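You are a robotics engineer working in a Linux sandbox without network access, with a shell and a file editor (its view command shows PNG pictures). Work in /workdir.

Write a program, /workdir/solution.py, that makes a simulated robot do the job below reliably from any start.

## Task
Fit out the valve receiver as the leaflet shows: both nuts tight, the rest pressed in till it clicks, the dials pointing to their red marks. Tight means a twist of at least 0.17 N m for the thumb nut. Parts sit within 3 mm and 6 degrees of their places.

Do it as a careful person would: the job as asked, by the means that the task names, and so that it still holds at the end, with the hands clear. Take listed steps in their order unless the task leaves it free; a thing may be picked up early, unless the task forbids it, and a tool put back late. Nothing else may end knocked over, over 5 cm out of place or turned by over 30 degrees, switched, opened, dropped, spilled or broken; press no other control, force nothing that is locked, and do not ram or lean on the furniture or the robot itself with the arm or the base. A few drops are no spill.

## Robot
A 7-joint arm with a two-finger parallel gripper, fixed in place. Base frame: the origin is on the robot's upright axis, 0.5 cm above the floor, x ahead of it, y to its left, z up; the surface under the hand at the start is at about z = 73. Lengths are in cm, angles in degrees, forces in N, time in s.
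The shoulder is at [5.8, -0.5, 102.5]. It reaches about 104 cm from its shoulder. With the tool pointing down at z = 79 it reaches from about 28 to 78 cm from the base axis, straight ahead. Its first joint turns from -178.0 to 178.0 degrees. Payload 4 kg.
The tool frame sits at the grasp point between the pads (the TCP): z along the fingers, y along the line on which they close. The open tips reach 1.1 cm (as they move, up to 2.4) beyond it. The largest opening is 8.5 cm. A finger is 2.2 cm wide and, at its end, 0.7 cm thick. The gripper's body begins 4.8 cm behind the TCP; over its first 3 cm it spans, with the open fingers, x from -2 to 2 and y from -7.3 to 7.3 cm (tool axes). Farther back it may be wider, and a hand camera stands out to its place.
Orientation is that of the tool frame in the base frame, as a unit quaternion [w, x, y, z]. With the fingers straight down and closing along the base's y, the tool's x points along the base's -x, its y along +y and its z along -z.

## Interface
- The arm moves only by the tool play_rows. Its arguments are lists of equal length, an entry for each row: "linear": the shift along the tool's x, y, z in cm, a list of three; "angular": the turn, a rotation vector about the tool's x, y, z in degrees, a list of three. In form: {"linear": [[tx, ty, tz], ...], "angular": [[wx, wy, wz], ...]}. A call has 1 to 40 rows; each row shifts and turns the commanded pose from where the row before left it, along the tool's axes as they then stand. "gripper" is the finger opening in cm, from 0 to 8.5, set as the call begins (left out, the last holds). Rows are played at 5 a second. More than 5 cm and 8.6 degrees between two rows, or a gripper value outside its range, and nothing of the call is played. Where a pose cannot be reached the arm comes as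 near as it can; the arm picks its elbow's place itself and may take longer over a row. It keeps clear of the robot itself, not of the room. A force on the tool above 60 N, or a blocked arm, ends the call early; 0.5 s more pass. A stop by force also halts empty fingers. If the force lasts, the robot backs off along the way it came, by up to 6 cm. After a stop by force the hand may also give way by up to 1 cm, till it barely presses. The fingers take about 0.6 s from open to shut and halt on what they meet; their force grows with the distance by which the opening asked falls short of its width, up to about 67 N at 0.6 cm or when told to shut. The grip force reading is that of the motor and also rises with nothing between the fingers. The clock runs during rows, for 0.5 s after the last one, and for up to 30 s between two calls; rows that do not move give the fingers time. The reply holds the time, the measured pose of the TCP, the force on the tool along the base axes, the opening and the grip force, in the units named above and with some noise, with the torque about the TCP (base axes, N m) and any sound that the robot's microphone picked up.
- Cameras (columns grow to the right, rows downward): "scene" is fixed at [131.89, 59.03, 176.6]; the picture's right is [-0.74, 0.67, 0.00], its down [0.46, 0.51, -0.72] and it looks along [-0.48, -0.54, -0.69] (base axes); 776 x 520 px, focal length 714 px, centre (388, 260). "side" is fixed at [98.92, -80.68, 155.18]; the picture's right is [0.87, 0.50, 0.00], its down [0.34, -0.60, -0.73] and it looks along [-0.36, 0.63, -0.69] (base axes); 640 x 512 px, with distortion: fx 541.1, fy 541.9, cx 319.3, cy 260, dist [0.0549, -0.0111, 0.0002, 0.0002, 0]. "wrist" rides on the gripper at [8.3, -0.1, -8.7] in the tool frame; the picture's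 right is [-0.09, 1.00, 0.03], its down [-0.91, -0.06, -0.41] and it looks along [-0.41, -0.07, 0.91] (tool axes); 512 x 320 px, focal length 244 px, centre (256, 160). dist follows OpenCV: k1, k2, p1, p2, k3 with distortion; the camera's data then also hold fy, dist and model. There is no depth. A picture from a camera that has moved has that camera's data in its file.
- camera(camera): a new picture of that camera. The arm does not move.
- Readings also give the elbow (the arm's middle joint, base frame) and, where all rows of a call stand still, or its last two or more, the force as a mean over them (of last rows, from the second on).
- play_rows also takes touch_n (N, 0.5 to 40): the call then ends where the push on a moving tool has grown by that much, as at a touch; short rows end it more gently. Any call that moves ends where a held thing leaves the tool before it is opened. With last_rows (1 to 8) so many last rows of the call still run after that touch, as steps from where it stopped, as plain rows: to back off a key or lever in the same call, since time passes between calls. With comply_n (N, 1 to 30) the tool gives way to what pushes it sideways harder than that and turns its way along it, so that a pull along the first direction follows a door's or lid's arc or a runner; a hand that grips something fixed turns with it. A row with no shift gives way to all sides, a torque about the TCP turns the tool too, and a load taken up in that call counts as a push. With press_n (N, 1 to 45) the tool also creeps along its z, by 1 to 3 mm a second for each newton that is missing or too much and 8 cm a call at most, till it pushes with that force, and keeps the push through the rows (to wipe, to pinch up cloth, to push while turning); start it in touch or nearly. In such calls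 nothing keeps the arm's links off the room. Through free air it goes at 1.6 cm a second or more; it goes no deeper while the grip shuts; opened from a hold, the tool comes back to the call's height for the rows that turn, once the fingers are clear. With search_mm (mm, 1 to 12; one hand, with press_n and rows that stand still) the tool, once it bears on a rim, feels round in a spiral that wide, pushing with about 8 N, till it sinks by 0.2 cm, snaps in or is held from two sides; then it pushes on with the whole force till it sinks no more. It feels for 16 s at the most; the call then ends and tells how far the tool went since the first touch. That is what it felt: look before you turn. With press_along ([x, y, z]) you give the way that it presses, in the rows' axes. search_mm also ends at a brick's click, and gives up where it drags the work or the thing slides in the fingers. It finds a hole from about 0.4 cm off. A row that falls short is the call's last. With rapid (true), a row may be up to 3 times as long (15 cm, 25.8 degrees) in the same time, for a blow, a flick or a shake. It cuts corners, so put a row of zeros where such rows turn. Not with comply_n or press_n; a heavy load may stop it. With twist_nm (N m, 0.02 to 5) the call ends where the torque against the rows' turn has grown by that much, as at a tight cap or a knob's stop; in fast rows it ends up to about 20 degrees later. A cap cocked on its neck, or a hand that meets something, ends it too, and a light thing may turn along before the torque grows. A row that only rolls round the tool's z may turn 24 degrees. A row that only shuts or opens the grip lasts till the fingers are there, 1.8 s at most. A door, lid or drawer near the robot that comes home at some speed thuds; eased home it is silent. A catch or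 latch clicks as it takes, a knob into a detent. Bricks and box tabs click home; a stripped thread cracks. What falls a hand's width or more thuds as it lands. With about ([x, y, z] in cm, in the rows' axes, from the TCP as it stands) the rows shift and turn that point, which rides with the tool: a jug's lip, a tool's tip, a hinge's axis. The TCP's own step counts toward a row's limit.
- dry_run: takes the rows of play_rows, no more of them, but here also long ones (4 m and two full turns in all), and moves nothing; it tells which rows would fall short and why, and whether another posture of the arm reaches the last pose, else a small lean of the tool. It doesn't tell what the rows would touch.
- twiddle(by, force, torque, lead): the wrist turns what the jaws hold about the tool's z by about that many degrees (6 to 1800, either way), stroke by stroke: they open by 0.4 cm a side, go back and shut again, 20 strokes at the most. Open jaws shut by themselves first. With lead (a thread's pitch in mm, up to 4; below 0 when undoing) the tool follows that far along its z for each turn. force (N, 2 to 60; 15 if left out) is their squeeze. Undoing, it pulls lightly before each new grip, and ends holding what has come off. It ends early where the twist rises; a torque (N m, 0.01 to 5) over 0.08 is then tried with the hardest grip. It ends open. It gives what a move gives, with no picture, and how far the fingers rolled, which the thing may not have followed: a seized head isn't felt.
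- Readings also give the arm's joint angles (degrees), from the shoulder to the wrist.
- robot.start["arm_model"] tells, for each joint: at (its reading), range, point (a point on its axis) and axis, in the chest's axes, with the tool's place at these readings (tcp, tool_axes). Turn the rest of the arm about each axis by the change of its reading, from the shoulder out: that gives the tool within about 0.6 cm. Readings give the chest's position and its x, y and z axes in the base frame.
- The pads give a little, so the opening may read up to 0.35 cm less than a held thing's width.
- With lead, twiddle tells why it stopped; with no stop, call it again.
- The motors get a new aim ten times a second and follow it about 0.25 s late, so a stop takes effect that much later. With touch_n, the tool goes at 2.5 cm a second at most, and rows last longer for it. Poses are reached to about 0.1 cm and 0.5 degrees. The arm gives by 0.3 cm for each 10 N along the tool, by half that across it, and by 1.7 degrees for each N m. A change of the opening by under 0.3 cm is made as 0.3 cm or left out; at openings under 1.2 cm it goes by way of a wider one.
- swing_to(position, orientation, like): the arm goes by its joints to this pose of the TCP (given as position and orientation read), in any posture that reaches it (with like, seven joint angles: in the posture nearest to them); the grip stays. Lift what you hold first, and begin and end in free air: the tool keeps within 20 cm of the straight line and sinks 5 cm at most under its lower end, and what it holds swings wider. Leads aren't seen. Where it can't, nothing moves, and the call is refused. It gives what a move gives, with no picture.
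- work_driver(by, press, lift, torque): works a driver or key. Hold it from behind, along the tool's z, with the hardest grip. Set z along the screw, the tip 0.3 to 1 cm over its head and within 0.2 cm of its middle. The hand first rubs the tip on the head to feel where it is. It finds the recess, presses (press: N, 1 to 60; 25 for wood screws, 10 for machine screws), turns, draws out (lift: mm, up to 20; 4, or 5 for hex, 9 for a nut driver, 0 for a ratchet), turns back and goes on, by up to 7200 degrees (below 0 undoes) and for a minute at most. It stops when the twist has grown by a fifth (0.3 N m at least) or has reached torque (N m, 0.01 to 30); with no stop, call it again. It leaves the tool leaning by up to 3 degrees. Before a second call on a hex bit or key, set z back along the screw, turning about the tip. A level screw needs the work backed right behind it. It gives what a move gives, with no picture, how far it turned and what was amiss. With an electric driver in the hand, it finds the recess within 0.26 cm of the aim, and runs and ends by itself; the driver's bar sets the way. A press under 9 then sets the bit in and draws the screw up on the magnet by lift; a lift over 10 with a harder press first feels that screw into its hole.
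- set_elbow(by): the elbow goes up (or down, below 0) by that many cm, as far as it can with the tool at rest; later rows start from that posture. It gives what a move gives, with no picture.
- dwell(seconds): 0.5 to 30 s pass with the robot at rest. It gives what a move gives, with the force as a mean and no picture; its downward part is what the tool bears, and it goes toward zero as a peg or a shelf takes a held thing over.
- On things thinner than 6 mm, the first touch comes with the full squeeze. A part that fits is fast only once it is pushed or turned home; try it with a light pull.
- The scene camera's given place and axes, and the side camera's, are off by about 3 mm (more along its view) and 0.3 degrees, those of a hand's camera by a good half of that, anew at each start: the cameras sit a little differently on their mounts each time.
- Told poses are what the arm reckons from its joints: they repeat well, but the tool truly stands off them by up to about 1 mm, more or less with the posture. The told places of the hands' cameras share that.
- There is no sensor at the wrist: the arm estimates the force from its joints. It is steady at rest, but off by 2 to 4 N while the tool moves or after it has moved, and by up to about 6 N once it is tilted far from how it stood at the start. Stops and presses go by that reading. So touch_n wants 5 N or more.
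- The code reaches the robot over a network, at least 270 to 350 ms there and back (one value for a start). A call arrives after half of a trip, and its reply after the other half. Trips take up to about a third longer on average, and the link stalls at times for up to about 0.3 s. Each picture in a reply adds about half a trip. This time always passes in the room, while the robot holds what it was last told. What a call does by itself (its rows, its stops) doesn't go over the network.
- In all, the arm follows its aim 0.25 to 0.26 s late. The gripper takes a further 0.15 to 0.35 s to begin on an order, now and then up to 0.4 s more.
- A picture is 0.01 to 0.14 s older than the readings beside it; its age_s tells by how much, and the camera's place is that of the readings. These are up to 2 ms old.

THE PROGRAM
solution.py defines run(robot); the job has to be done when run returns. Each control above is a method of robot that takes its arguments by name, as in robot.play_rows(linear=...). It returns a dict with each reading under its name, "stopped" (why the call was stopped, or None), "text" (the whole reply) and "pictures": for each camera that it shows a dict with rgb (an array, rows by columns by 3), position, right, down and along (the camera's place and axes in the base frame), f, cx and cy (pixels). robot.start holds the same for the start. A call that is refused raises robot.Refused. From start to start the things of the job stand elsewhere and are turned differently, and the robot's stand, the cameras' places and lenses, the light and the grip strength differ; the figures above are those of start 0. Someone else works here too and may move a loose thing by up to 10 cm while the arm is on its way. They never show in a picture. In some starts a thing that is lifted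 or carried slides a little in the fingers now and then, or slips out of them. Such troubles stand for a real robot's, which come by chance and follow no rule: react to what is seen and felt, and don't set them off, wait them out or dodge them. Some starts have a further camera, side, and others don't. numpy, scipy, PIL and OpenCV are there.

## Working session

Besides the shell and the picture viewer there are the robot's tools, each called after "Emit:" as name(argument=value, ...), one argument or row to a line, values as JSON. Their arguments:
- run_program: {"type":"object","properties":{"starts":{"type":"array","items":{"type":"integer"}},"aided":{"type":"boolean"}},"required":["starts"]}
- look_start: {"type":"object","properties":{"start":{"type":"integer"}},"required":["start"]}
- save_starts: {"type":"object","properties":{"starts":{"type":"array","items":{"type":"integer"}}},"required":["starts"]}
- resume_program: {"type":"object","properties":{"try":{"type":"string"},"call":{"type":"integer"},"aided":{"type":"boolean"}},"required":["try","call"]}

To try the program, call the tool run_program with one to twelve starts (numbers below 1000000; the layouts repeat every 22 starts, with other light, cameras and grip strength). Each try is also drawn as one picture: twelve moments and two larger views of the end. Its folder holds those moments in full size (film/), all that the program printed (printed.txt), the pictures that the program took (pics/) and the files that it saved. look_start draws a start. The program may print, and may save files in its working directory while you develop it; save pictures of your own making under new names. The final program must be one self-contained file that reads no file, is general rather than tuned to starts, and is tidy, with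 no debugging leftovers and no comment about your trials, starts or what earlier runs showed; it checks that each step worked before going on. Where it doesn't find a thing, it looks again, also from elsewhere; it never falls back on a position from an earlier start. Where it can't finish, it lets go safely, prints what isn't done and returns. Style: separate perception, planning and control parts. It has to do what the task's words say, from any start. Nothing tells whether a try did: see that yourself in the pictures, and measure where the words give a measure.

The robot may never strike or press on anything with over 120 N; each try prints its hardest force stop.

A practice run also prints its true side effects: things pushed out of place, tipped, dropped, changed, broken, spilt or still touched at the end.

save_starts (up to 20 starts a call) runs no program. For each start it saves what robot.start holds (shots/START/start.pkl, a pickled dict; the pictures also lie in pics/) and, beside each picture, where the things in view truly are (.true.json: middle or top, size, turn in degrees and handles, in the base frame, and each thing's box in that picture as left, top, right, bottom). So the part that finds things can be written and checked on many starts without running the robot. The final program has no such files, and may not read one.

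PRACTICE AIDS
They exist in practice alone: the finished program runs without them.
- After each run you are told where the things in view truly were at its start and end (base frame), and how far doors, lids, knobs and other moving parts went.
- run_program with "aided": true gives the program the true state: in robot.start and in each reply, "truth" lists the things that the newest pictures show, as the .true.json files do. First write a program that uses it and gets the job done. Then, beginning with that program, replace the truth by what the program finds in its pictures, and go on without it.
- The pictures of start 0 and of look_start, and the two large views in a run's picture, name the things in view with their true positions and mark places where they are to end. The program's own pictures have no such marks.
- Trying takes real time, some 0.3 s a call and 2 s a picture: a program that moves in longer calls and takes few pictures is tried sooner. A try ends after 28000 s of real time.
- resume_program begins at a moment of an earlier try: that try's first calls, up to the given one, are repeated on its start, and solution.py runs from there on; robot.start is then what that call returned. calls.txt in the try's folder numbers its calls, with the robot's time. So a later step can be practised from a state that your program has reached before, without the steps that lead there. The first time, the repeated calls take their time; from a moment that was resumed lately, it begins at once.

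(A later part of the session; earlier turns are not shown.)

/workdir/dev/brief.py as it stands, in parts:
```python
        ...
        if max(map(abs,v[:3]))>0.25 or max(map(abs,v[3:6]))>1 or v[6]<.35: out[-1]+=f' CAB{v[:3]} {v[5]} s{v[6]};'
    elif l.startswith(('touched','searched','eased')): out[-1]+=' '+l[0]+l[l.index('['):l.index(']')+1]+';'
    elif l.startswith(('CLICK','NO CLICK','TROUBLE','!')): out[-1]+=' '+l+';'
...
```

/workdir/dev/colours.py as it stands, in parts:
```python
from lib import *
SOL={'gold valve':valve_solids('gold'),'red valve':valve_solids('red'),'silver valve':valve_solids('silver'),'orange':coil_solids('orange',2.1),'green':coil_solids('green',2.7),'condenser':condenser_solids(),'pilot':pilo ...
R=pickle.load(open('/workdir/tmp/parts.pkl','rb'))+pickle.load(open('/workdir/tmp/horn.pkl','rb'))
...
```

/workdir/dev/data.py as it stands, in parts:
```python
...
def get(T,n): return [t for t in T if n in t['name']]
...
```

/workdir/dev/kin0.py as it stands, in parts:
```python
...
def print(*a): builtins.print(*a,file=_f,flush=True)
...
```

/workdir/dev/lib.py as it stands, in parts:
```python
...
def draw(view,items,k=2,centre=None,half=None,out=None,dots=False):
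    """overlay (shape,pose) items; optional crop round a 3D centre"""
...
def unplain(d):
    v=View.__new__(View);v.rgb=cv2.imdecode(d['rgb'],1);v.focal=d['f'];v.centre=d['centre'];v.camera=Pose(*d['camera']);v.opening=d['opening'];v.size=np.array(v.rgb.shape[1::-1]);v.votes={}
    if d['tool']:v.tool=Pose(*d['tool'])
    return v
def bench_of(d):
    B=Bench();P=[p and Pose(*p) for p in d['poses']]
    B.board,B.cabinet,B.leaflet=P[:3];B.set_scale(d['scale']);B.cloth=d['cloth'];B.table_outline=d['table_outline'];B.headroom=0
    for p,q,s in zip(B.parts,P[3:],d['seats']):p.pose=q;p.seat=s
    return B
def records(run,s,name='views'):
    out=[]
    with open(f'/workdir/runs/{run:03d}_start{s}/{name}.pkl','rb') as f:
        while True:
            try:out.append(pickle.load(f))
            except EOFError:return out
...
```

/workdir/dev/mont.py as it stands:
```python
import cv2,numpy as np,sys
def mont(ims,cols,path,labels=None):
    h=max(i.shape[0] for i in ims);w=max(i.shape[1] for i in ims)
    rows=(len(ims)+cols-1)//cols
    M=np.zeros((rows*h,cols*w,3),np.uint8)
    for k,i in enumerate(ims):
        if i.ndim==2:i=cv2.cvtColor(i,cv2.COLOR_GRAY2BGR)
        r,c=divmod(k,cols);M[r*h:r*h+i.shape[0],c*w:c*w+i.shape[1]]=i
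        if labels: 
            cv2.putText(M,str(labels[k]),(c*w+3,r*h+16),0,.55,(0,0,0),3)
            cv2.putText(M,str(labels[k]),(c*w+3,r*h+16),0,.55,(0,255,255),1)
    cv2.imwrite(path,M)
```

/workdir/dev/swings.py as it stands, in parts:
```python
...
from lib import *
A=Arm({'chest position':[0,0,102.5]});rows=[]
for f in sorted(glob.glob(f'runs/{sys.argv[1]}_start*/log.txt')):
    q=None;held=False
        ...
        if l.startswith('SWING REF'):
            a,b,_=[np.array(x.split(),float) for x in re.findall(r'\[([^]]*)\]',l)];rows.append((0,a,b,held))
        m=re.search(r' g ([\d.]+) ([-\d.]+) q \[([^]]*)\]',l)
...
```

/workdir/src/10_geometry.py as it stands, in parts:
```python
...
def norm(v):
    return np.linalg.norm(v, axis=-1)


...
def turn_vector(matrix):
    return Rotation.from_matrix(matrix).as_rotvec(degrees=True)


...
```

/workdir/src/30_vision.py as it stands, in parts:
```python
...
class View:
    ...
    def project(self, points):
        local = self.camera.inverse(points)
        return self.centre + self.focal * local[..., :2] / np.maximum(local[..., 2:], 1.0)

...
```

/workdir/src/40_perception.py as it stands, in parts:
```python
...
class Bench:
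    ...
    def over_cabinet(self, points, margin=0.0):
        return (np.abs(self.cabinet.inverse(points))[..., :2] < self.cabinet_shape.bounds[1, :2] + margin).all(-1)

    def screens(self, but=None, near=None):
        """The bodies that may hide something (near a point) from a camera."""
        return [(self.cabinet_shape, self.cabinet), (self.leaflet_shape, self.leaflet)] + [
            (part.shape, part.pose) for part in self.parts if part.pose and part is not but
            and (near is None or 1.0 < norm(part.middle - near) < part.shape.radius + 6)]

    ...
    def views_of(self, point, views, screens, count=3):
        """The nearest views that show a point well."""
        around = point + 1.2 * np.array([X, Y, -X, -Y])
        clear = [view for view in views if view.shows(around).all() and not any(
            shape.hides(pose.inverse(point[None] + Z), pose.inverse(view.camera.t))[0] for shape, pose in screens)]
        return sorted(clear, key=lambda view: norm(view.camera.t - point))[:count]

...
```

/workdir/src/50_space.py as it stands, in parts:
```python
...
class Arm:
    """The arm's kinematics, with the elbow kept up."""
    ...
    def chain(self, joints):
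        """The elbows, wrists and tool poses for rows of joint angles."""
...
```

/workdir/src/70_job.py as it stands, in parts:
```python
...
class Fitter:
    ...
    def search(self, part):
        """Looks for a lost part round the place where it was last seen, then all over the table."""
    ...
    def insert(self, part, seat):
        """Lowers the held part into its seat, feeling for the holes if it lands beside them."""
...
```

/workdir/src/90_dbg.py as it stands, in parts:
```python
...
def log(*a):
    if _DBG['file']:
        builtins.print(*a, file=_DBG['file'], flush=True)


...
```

View /workdir/tmp/a.png

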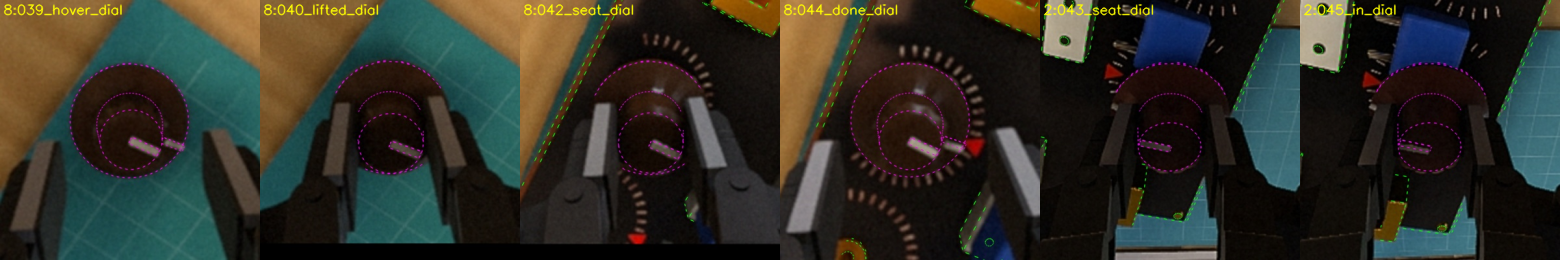

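```bash
cd /workdir && cat > dev/deflect.py <<'EOF'
import re,sys;sys.path.insert(0,'dev')
from lib import *
A=Arm({'chest position':[0,0,102.5]});rows=[]
vec=lambda s:np.array(s.replace(',',' ').split(),float)
def jac(q):
    T=A.chain(np.vstack([q,q+np.eye(7)*.01]))[2]
    return np.c_[(T.t[1:]-T.t[0]),np.array([turn_vector(R@T.R[0].T) for R in T.R[1:]])].T/.01
for f in sorted(glob.glob(f'runs/{sys.argv[1]}_start*/log.txt')):
    for l in open(f):
        if l.startswith('=='):name=l[3:14]
        m=re.search(r' F \[([^]]*)\] T \[([^]]*)\].* q \[([^]]*)\]',l)
        if m:F,Tq,q=map(vec,m.groups())
        if l.startswith(('touched','searched')):p0,r0=[vec(x) for x in re.findall(r'\[([^]]*)\]',l)]
        if l.startswith('pressed'):last=[vec(x) for x in re.findall(r'\[([^]]*)\]',l)]+[q,Tq]
        if 'CLICK' in l and int(l.split()[-1])>=32:
            p,r,F,q,Tq=last;J=jac(q);tau=J[:3].T@F*.573
            print(f[14:16],name,'dp',(p-p0).round(2),'dr',(r-r0).round(1),'F',F.round(),'T',Tq.round(1),'tau',tau.round())
EOF
python dev/deflect.py 009 | tr -s ' '; grep -hE '_(inspect|hover|lifted)_dial' runs/009_start*/log.txt | awk '{printf "%s ", $NF} /lifted/{printf "| "}'
```

```text
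1/ transformer dp [-0.03 0.08 -0.03] dr [0.4 0.4 0.2] F [-2. -1. 43.] T [-0.6 0.6 0.5] tau [ -0. -25. -1. -9. -1. 3. -0.]
1/ condenser a dp [-0.01 -0.09 -0.1 ] dr [-2.5 -0.5 -0.2] F [-2. -1. 45.] T [ 0. -0.8 0.1] tau [ -1. -23. 2. -10. 0. 10. -0.]
1/ condenser a dp [-0.02 0.11 -0.13] dr [ 3.7 0.2 -0.1] F [-7. 0. 45.] T [-0.5 -0.3 0.3] tau [ 1. -21. 4. -10. 0. -5. 0.]
1/ dial attemp dp [-0.06 -0.02 -0.18] dr [-0.5 1.3 -0. ] F [-7. -0. 44.] T [-0.1 0.1 0.2] tau [ -0. -24. 0. -9. 0. 2. 0.]
1/ dial attemp dp [-0.09 0.01 -0.22] dr [-0.2 1. -0.2] F [-7. -0. 45.] T [-0.2 0.1 0. ] tau [ 0. -25. -1. -8. -1. 4. 0.]
1/ green coil dp [ 0.02 0.06 -0.17] dr [ 0.7 -0.3 0. ] F [-4. -0. 44.] T [0.3 0.5 0.1] tau [ -0. -21. 0. -10. 0. 1. 0.]
1/ horn attemp dp [ 0.71 0.03 -0.23] dr [ 0.1 -4.4 -0.2] F [-3. 1. 45.] T [-0.2 -0.8 0.1] tau [ 0. -24. -1. -12. 1. -9. -0.]
10 transformer dp [-0.04 0.07 -0.11] dr [0.6 0.1 0. ] F [-2. -1. 43.] T [-0.3 0.7 -0.2] tau [ -0. -23. -0. -10. -0. 1. 0.]
10 condenser a dp [ 0.03 -0.16 -0.2 ] dr [-1.9 0.1 -0.2] F [-4. 1. 30.] T [-0.2 -0.1 -0.4] tau [ 0. -15. 0. -6. -1. 4. 0.]
10 horn attemp dp [ 1.06 -0.04 -0.39] dr [-0.9 -2.2 -0.1] F [ 1. 2. 44.] T [-0.5 0.1 -0.1] tau [ 1. -27. -1. -15. -0. -3. 0.]
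14 transformer dp [ 0.05 -0.01 -0.23] dr [ 0.3 1.2 -0.4] F [-3. -5. 42.] T [0. 0.4 0. ] tau [ -1. -19. 3. -6. 2. 2. 0.]
14 dial attemp dp [ 0.01 0.07 -0.18] dr [ 1.4 -0.4 -0.1] F [-6. -5. 44.] T [-0.6 0.4 0. ] tau [ 0. -26. 2. -9. 2. 2. 0.]
14 dial attemp dp [ 0.01 0.07 -0.15] dr [ 1.3 -0.2 0. ] F [-5. -5. 45.] T [-0.5 0.2 0.1] tau [ -0. -24. 0. -8. 0. 2. 0.]
14 orange coil dp [ 0.1 -0.23 -0.23] dr [-1.9 -1.8 -0.6] F [-4. -5. 43.] T [-0.7 -0.1 0. ] tau [ -1. -29. 6. -10. 7. 4. -0.]
14 green coil dp [-0.04 0.05 -0.17] dr [ 0.3 0.8 -0. ] F [-2. -3. 30.] T [-0.4 0.4 0.1] tau [ -1. -21. 2. -9. 2. 1. 0.]
18 transformer dp [-0.18 -0.11 -0.12] dr [-0.8 1.2 0.1] F [-4. 0. 42.] T [0.4 0.3 0.2] tau [ 0. -20. -0. -8. -0. 1. 0.]
18 orange coil dp [-0.62 -0.53 -0.7 ] dr [-2.2 2.1 0.2] F [ 4. 0. 42.] T [-0. -0.4 -0. ] tau [ 1. -30. -4. -13. -8. 1. 0.]
2/ transformer dp [-0.95 -0.03 -0.16] dr [-0.2 5. 0.1] F [-6. -3. 28.] T [ 0. 0.2 -0.2] tau [ -3. -20. 3. -9. 1. -3. -0.]
2/ condenser a dp [ 0.18 0.05 -0.04] dr [ 1.8 -1.8 -0.5] F [-2. -0. 45.] T [ 0.4 0.4 -0. ] tau [ -0. -28. -5. -11. -6. 3. 0.]
3/ transformer dp [-0.48 0.19 -1.76] dr [0.2 1.8 0.2] F [ 1. 1. 41.] T [ 0.4 0.3 -0.2] tau [ 1. -29. -1. -13. -1. -0. 0.]
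3/ condenser a dp [-0.29 -0.2 -2.53] dr [ 2.3 1.2 -0.4] F [-4. 4. 45.] T [-0.2 0. -0.4] tau [ 2. -17. 14. -10. -1. -6. -0.]
3/ condenser a dp [ 0.02 -0.1 -0.61] dr [-2.6 -1.2 -0.4] F [-4. 3. 45.] T [-0.3 0.1 -0.4] tau [ 2. -26. 5. -12. 4. 5. 0.]
3/ dial attemp dp [-0.05 0.02 -0.25] dr [-0.5 1. -0.1] F [-7. 1. 43.] T [ 0.4 0.5 -0.1] tau [ -0. -25. 1. -9. 1. 2. 0.]
3/ dial attemp dp [-0.05 -0.06 -0.21] dr [-0.8 0.7 0.2] F [-6. 0. 30.] T [ 0.2 0.1 -0. ] tau [ -1. -19. -1. -7. -1. 2. 0.]
3/ orange coil dp [-0.03 0.24 -2.55] dr [-1.9 0.1 -0.6] F [-12. 10. 44.] T [-0.6 0.7 -0.5] tau [ 3. -18. 3. -4. 0. 7. 0.]
3/ gold valve dp [-0.13 -0.19 -0.39] dr [-1.6 0.3 -0.3] F [-1. 1. 30.] T [-0.5 0.5 -0.2] tau [ 1. -16. 5. -5. 5. 4. 0.]
8/ transformer dp [-0.13 0.16 -0.25] dr [1.2 0.8 0.1] F [-3. -3. 43.] T [-0. 0.3 -0.2] tau [ -1. -28. -2. -12. -2. 0. 0.]
110.0/-160 110.0/-160 110.0/-160 | -25.0/64 -25.0/64 -25.0/64 | -166.0/-76 -166.0/-75 -166.0/-76 | -177.0/-87 -177.0/-87 -177.0/-87 | -106.0/-17 -106.0/-16 -106.0/-16 | 108.0/-162 108.0/-162 108.0/-162 | 85.0/174 85.0/174 85.0/174 | 143.0/-127 143.0/-127 143.0/-125 | -75.0/15 -75.0/15 -75.0/14 | 106.0/-165 106.0/-164 106.0/-164 | -72.0/18 -72.0/18 -72.0/18 | -170.0/-80 -170.0/-80 -170.0/-74 | -118.0/-29 -118.0/-29 -118.0/-29 | 
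```

```bash
cd /workdir
cat > tmp/t.py <<'EOF'
import sys;sys.path.insert(0,'dev')
from lib import *
ims=[]
for s,keys in ((1,['green','red valve']),(2,['transformer','green']),(3,['nut','pilot','green']),(8,['nut','horn']),(10,['orange']),(18,['condenser'])):
    R=records(9,s);B=bench_of(R[0]['state']);V=[unplain(v) for v in R[0]['views']];T={}
    for r in R:
        for t in r['truth'] or []:T.setdefault(t['name']+str(round(t['centre'][0]/3))*('nut' in t['name'] or 'cond' in t['name']),t)
    for k in keys:
        ts=[t for n,t in T.items() if k in n and t['centre'][2]<B.table+7 and not B.over_cabinet(np.array(t['centre']))]
        t=max(ts,key=lambda t:min(norm(p.middle-t['centre']) for p in B.parts if p.pose));c=np.array(t['centre'])
        v=min(V,key=lambda v:norm(v.project(c)-v.centre));im=draw(v,[],centre=c,half=9,out=260);cv2.putText(im,f'{s} {k} n{len(B.views_of(c,V,B.screens()[:2],6))} d{norm(c-v.camera.t):.0f}',(3,14),0,.5,(0,255,255));ims.append(im)
cv2.imwrite('tmp/a.png',np.vstack([np.hstack(ims[:6]),np.hstack(ims[6:12])]))
EOF
python tmp/t.py
```

```text
Traceback (most recent call last):
  File "/workdir/tmp/t.py", line 12, in <module>
    cv2.imwrite('tmp/a.png',np.vstack([np.hstack(ims[:6]),np.hstack(ims[6:12])]))
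                            ~~~~~~~~~^^^^^^^^^^^^^^^^^^^^^^^^^^^^^^^^^^^^^^^^^^^
ValueError: all the input array dimensions except for the concatenation axis must match exactly, but along dimension 1, the array at index 0 has size 1560 and the array at index 1 has size 1300
```

View /workdir/tmp/a.png

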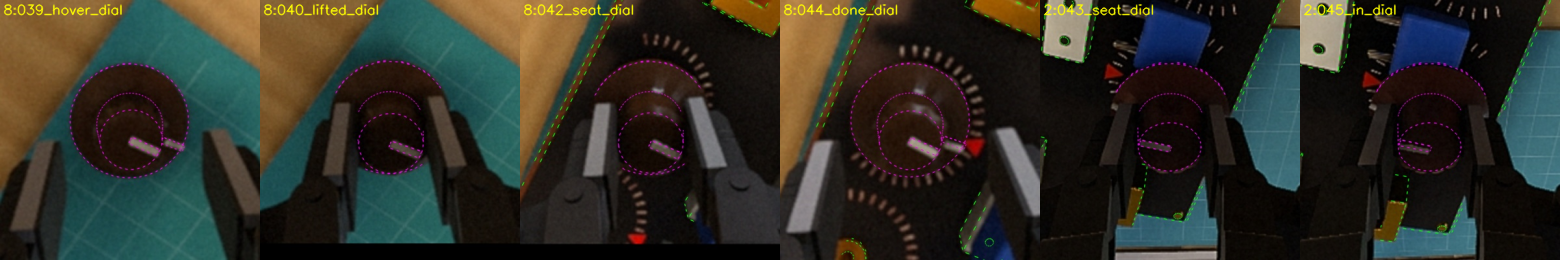

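```bash
cd /workdir && cat >> dev/lib.py <<'EOF'
def sheet(ims,C=6,path='/workdir/tmp/a.png'):
    ims=list(ims);C=min(C,len(ims));ims+=[ims[0]*0]*(-len(ims)%C)
    cv2.imwrite(path,np.vstack([np.hstack(ims[k:k+C]) for k in range(0,len(ims),C)]))
def tag(im,text):
    cv2.putText(im,text,(3,14),0,.45,(0,255,255),1,cv2.LINE_AA);return im
def key_of(kind):return {'orange coil':'orange','green coil':'green','pilot light':'pilot','thumb nut':'nut'}.get(kind.name,kind.name)
EOF
sed -i '$d' tmp/t.py && echo "sheet(ims)" >> tmp/t.py && python tmp/t.py && python -c "
import cv2,numpy as np
a=cv2.imread('tmp/a.png');b=cv2.imread('runs/009_start3/d001_survey.jpg');b=cv2.resize(b,(a.shape[1],b.shape[0]*a.shape[1]//b.shape[1]));cv2.imwrite('tmp/a.png',np.vstack([a,b]))"
```

```text
(no output)
```

View /workdir/tmp/a.png

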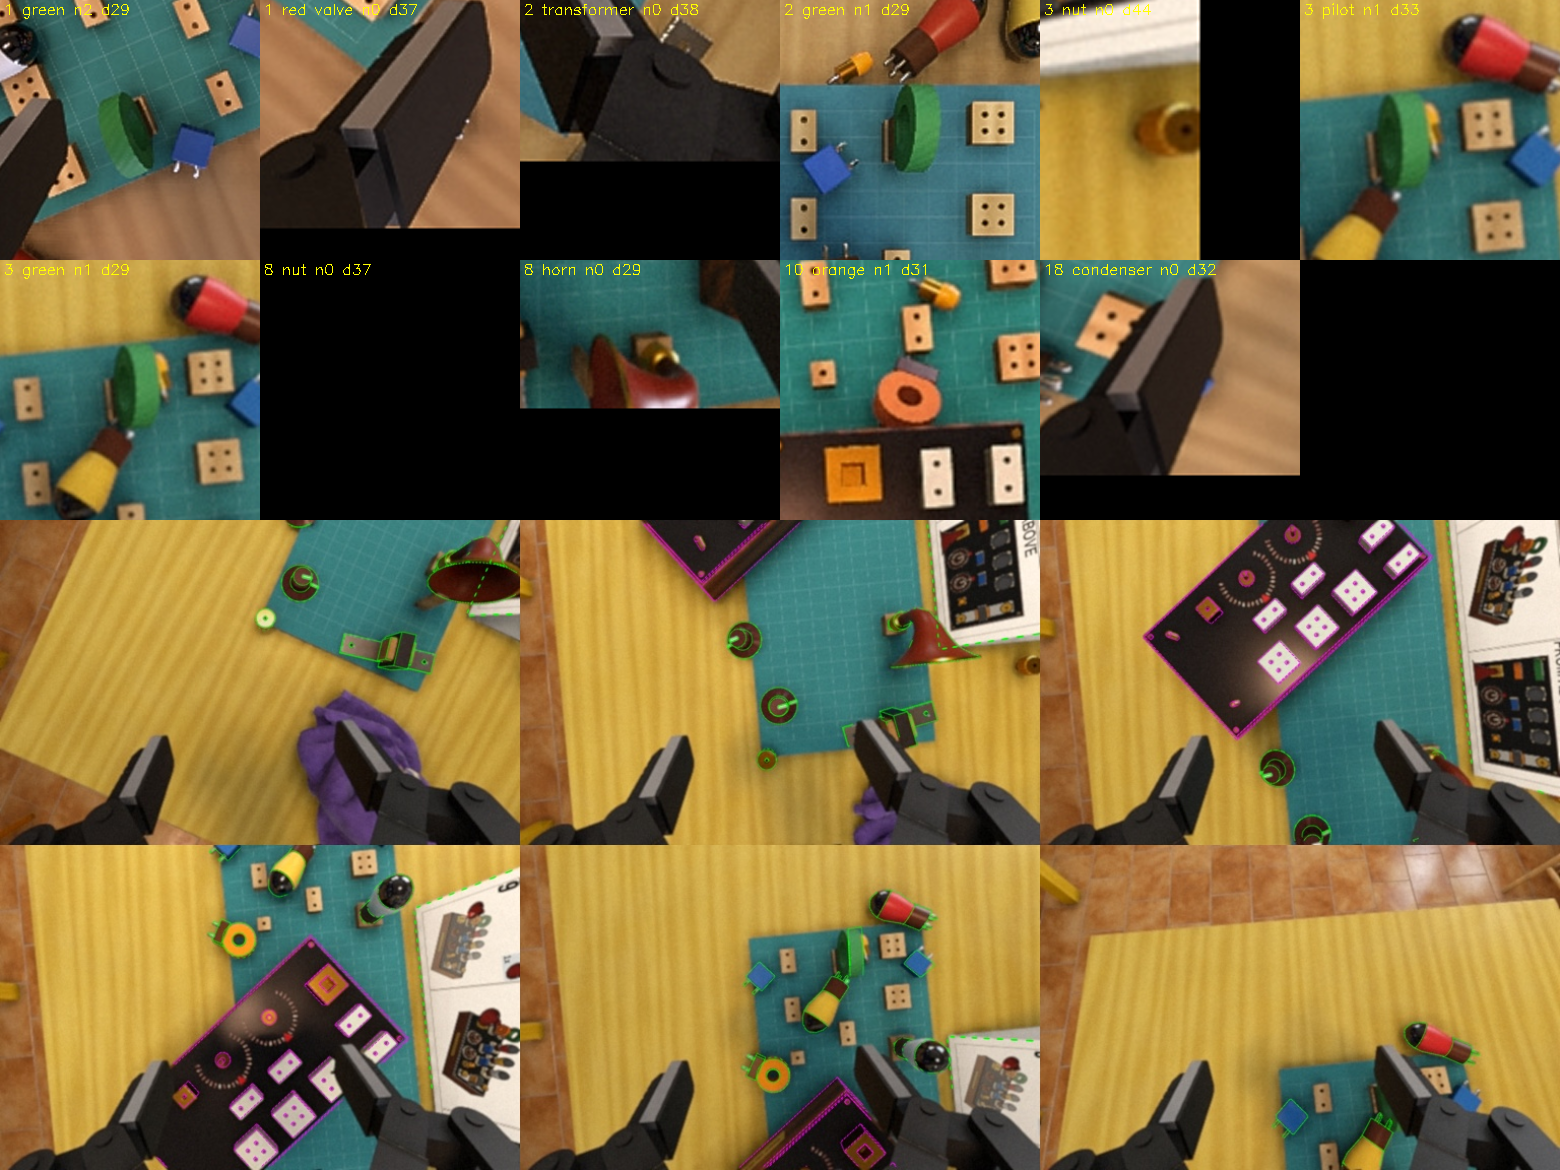

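```bash
cd /workdir && cat dev/ed.py dev/build.py dev/both.sh; cat src/10_geometry.py
```

```text
def sub(p,a,b,n=1):
    import glob
    p=glob.glob('/workdir/src/'+str(p)+'*')[0];s=open(p).read();assert a in s,(p,a);open(p,'w').write(s.replace(a,b,n))
def between(p,a,b,new):
    """replace from the start of a up to (not including) b; b None = end of file"""
    import glob
    p=glob.glob('/workdir/src/'+str(p)+'*')[0];s=open(p).read();i=s.index(a);j=len(s) if b is None else s.index(b,i+1);open(p,'w').write(s[:i]+new+s[j:])
"""python dev/build.py [final] [extra files appended]"""
import glob,sys
final='final' in sys.argv
text=''
for f in sorted(glob.glob('/workdir/src/*.py'))+[a for a in sys.argv[1:] if a.endswith('.py')]:
    if final and 'dbg' in f:continue
    text+=''.join(l for l in open(f) if not(final and '#dbg' in l))
compile(text,'solution.py','exec');open('/workdir/solution.py','w').write(text);print(text.count('\n'),'lines')
python $1 1 2 3 4 5 6 29 8 31 10 11 > /workdir/tmp/o1 2>&1 & python $1 12 22 13 14 15 16 17 18 19 20 > /workdir/tmp/o2 2>&1; wait; cat /workdir/tmp/o1 /workdir/tmp/o2
"""Fits out the valve receiver. Lengths are in cm, angles in degrees, forces in N."""
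from copy import copy
from dataclasses import dataclass
from functools import cache, cached_property
from itertools import product

import cv2
import numpy as np
from scipy.spatial import ConvexHull
from scipy.spatial.transform import Rotation

cv2.setNumThreads(1)

# ======================================================================================
# Geometry
# ======================================================================================

X, Y, Z = np.eye(3)


def norm(v):
    return np.linalg.norm(v, axis=-1)


def unit(v):
    return v / np.maximum(norm(v), 1e-9)[..., None]


def dot(a, b):
    return np.einsum("...i,...i->...", a, b)


def turn(vector):
    """The matrix (or matrices) of a rotation vector in degrees."""
    return Rotation.from_rotvec(vector, degrees=True).as_matrix()


def turn_vector(matrix):
    return Rotation.from_matrix(matrix).as_rotvec(degrees=True)


def angle_between(a, b):
    return np.degrees(np.arccos(np.clip(dot(unit(a), unit(b)), -1, 1)))


def turn_onto(a, b):
    """The smallest rotation that takes direction a to direction b."""
    return turn(unit(np.cross(a, b)) * angle_between(a, b))


def heading(v):
    return np.degrees(np.arctan2(v[1], v[0]))


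def level(angle):
    """The horizontal unit vector with this heading."""
    return turn(Z * angle)[:, 0]


def wrap(angle, period=360):
    return (angle + period / 2) % period - period / 2


def corners(bounds):
    """The eight corners of a box given by its lowest and highest one."""
    return np.array(list(product(*np.transpose(bounds))))


def spread_directions(count):
    """Unit vectors spread evenly over the sphere."""
    z = (2 * np.arange(count) + 1) / count - 1
    spin = np.arange(count) * np.pi * (3 - np.sqrt(5))
    return np.c_[np.sqrt(1 - z ** 2) * np.cos(spin), np.sqrt(1 - z ** 2) * np.sin(spin), z]


def even_picks(weights, count):
    """Indices drawn evenly in proportion to the weights."""
    total = np.cumsum(weights)
    return np.searchsorted(total, (np.arange(count) + 0.5) / count * total[-1])


DIRECTIONS = spread_directions(160)
SKETCH = 60


class Pose:
    """A rigid placement with axes R and origin t; calling it places points."""

    def __init__(self, R=np.eye(3), t=(0, 0, 0)):
        self.R, self.t = np.asarray(R, float), np.asarray(t, float)

    def __call__(self, points):
        return points @ self.R.T + self.t

    def __matmul__(self, other):
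        return type(other)(self.R @ other.R, self(other.t))

    @property
    def inverse(self):
        return Pose(self.R.T, -self.t @ self.R)

    @property
    def axis(self):
        return self.R[..., 2]

    def shifted(self, shift):
        return type(self)(self.R, self.t + shift)

    def turned(self, R, about):
        return Pose(R @ self.R, R @ (self.t - about) + about)


class Poses(Pose):
    """A row of placements."""

    def __call__(self, points):
        return np.float32(points) @ np.float32(self.R.swapaxes(1, 2)) + np.float32(self.t[:, None])

    def __getitem__(self, index):
        return (Poses if self.t[index].ndim > 1 else Pose)(self.R[index], self.t[index])

    @classmethod
    def of(cls, poses):
        return cls(np.vstack([pose.R.reshape(-1, 3, 3) for pose in poses]), np.vstack([pose.t for pose in poses]))


class Solid:
    """A skin stretched over rings of vertices, with a material for each band between two."""

    def __init__(self, rings, materials):
        rings = np.asarray(rings, float)
        if isinstance(materials, str):
            materials = [materials] * (len(rings) - 1)
        ends = np.broadcast_to(rings.mean(1, keepdims=True), rings.shape)
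        self.rings = np.concatenate([ends[:1], rings, ends[-1:]])
        self.materials = np.array([materials[0], *materials, materials[-1]])
        self.beside = np.roll(self.rings, -1, 1)
        across = np.cross(self.beside[1:] - self.rings[:-1], self.rings[1:] - self.beside[:-1])
        self.normals, self.areas = unit(across), norm(across) / 2
        self.bounds = np.array([rings.min((0, 1)), rings.max((0, 1))])
        self.flat = norm(ends[-1, 0] - ends[0, 0]) < 0.01

    def edges(self):
        """Both ends of each edge, the normals of the two faces there, and their materials."""
        V, N = self.rings, self.normals
        M = np.repeat(self.materials[:, None], V.shape[1], 1)
        around = V[1:-1], self.beside[1:-1], N[1:], N[:-1], M[1:], M[:-1]
        along = V[:-1], V[1:], np.roll(N, 1, 1), N, M, M
        return [np.concatenate([a.reshape(-1, *a.shape[2:]), b.reshape(-1, *b.shape[2:])])
                for a, b in zip(around, along)]

    def skin(self, spacing):
        """Points spread evenly over the surface, with their normals and materials."""
        total = np.cumsum(self.areas)
        marks = np.arange(0.5, total[-1] / spacing ** 2) * spacing ** 2
        face = np.searchsorted(total, marks)
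        band, side = np.unravel_index(face, self.areas.shape)
        u = ((total[face] - marks) / self.areas[band, side])[:, None]
        v = np.arange(len(face)) * 0.618034 % 1
        low, high = (norm(self.beside[band + k, side] - self.rings[band + k, side]) for k in (0, 1))
        v = (v * (low + high) / (low + np.sqrt(low ** 2 + v * (high ** 2 - low ** 2)) + 1e-9))[:, None]
        a, b = (self.rings[band + k, side] * u + self.beside[band + k, side] * (1 - u) for k in (0, 1))
        return a * (1 - v) + b * v, self.normals[band, side], self.materials[band]

    def convex_pieces(self):
        """For each band, the planes (normal, offset) that enclose it."""
        V = self.rings
        step = max(1, V.shape[1] // 12)
        for k in range(1, len(V) - 2):
            lids = [unit(np.cross(V[j, 1] - V[j, 0], V[j, 2] - V[j, 1])) for j in (k, k + 1)]
            if (V[k + 1].mean(0) - V[k].mean(0)) @ lids[0] > 0.05:
                normals = np.vstack([self.normals[k, ::step], -lids[0], lids[1]])
                yield np.c_[normals, dot(normals, np.vstack([V[k, ::step], V[k, 0], V[k + 1, 0]]))]


def box(material, size, foot=(0, 0, 0), R=np.eye(3)):
    """A block that stands on the point foot."""
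    outline = np.array([[1, 1, 0], [-1, 1, 0], [-1, -1, 0], [1, -1, 0]]) * np.array(size) / 2
    return Solid(Pose(R, foot)(np.array([outline, outline + Z * size[2]])), material)


def circle(radius, sides):
    angles = np.arange(sides) * 2 * np.pi / sides
    return np.c_[np.cos(angles), np.sin(angles), 0 * angles] * radius * (1 + 2.5 / sides ** 2)


def lathe(materials, profile, foot=(0, 0, 0), R=np.eye(3), sides=None):
    """A turned shape, from (radius, height) pairs going up."""
    sides = sides or (24 if max(radius for radius, _ in profile) > 0.5 else 12)
    return Solid(Pose(R, foot)(np.array([circle(r, sides) + Z * z for r, z in profile])), materials)


def disc(material, radius, centre, R=np.eye(3), sides=None):
    """A flat round mark or the mouth of a hole."""
    return lathe(material, [(radius, 0), (radius, 0.004)], centre, R, sides)


class Shape:
    """A rigid body made of solids: what a camera sees of it and what a hand may hit."""

    def __init__(self, solids, scale=1.0, spacing=0.25):
        self.solids = [Solid(s.rings[1:-1] * scale, list(s.materials[1:-1])) for s in solids]
        self.scale, self.spacing = scale, spacing * scale
        self.vertices = np.vstack([s.rings.reshape(-1, 3) for s in self.solids])
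        self.bounds = np.array([self.vertices.min(0), self.vertices.max(0)])
        self.middle = self.bounds.mean(0)
        self.radius = norm(self.vertices - self.middle).max()
        pieces = [piece for s in self.solids for piece in s.convex_pieces()]
        self.planes = np.vstack(pieces).astype(np.float32)
        self.first_planes = np.cumsum([0] + [len(piece) for piece in pieces[:-1]])
        self.edges = [np.concatenate(column) for column in zip(*(s.edges() for s in self.solids))]

    def skin(self, spacing):
        """Points on the surface, with their normals and materials; flat marks cover what they lie on."""
        points, normals, materials = map(np.concatenate, zip(*(s.skin(spacing) for s in self.solids)))
        keep = np.ones(len(points), bool)
        for mark in (s for s in self.solids if s.flat):
            middle = mark.bounds.mean(0)
            near = np.flatnonzero(norm(points - middle) < norm(mark.rings[1] - middle).max())
            under = (np.abs(points[near] - middle) < mark.bounds[1] - middle + 0.08).all(1)
            keep[near[under & (materials[near] != mark.materials[0])]] = False
        return points[keep], normals[keep], materials[keep]

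    @cached_property
    def cloud(self):
        return np.vstack([self.vertices] + [s.skin(self.spacing / 3)[0] for s in self.solids if not s.flat])

    @cached_property
    def patches(self):
        """For each of the DIRECTIONS, surface points that face it, and their materials.

        Small patches of a material get more than their share of the points.
        """
        points, normals, materials = self.skin(self.radius / 50)
        names = sorted(set(materials) - {"hole"})
        groups = [np.flatnonzero(materials == name) for name in names]
        chosen = np.concatenate([group[(np.arange(160) * 0.754878 % 1 * len(group)).astype(int)] for group in groups])
        labels = np.repeat(np.arange(len(names)), 160)
        shares = np.array([len(group) ** 0.6 for group in groups])[labels]
        points, picks = points[chosen], []
        for direction in DIRECTIONS:
            weights = shares * np.maximum(normals[chosen] @ direction, 0)
            weights[weights > 0] *= ~self.hides(points[weights > 0], direction * 1e3)
            picks.append(even_picks(weights, 70))
        return points[picks].astype(np.float32), labels[picks], names

    @cached_property
    def sketches(self):
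        """For each of the DIRECTIONS, the starts and then the ends of SKETCH pieces of the outline."""
        sketches = []
        for direction in DIRECTIONS:
            points, spans, _, crease = self.outline(direction * 1e3)
            pick = even_picks(norm(np.cross(spans, direction)) * np.where(crease, 0.3, 1), SKETCH)
            sketches.append(np.vstack([points[pick], points[pick] + spans[pick]]))
        return np.array(sketches, np.float32)

    @cached_property
    def hulls(self):
        """Clouds of vertices whose convex hulls make up the body."""
        return [s.rings[k:k + 3].reshape(-1, 3) for s in self.solids if not s.flat
                for k in range(1, len(s.rings) - 2, 2)]

    def holds(self, points, margin=0.0):
        """Whether each point lies in the body, or within the margin of it."""
        outside = points @ self.planes[:, :3].T - self.planes[:, 3]
        return np.maximum.reduceat(outside, self.first_planes, 1).min(1) < margin

    def hides(self, points, eye):
        """Whether the body lies between each point and the eye."""
        depth = self.planes[:, 3] - 0.015 - points.astype(np.float32) @ self.planes[:, :3].T
        rate = (eye - points).astype(np.float32) @ self.planes[:, :3].T
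        crossing = depth / np.where(rate == 0, 1e-9, rate)
        enter = np.maximum.reduceat(np.where(rate < 0, crossing, 0), self.first_planes, 1)
        leave = np.minimum.reduceat(np.where(rate >= 0, crossing, 1), self.first_planes, 1)
        return (enter < leave).any(1)

    def outline(self, eye):
        """Short pieces of the edges seen from the eye: middles, spans and the material left of each."""
        start, end, left, right, left_material, right_material = self.edges
        sees_left, sees_right = dot(left, eye - start) > 0, dot(right, eye - start) > 0
        marked = (left_material != right_material) | (dot(left, right) < 0.6)
        shown = np.flatnonzero((sees_left != sees_right) | (sees_left & marked))
        counts = np.ceil(norm(end[shown] - start[shown]) / self.spacing - 0.037).astype(int)
        edge = np.repeat(shown, counts)
        rank = np.arange(len(edge)) - np.repeat(np.cumsum(counts) - counts, counts)
        spans = (end[edge] - start[edge]) / np.repeat(counts, counts)[:, None]
        points = start[edge] + spans * (rank[:, None] + 0.5)
        spans *= np.where(sees_left[edge], 1, -1)[:, None]
        materials = np.where(sees_left, left_material, right_material)[edge]
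        crease = (sees_left & sees_right & (left_material == right_material))[edge]
        seen = ~self.hides(points, eye)
        return points[seen], spans[seen], materials[seen], crease[seen]
```

```bash
cd /workdir && wc -l src/*.py dev/*.py
```

```text
   292 src/10_geometry.py
   230 src/20_models.py
   286 src/30_vision.py
   408 src/40_perception.py
   157 src/50_space.py
   245 src/55_transfers.py
   120 src/60_control.py
   245 src/70_job.py
   109 src/90_dbg.py
    57 src/91_dbg_exp.py
    28 dev/brief.py
     8 dev/build.py
    23 dev/colours.py
    21 dev/data.py
    17 dev/deflect.py
     7 dev/ed.py
    24 dev/errs.py
    33 dev/fitcab.py
    32 dev/fithorn.py
    19 dev/fitleaf.py
    30 dev/fitmat.py
    51 dev/fitparts.py
    20 dev/fitparts2.py
   115 dev/gather.py
    66 dev/kin0.py
    96 dev/lib.py
    12 dev/mont.py
    15 dev/show.py
    16 dev/slides.py
    50 dev/swings.py
    16 dev/testplan.py
    18 dev/testsurvey.py
    16 dev/track.py
  2882 total
```

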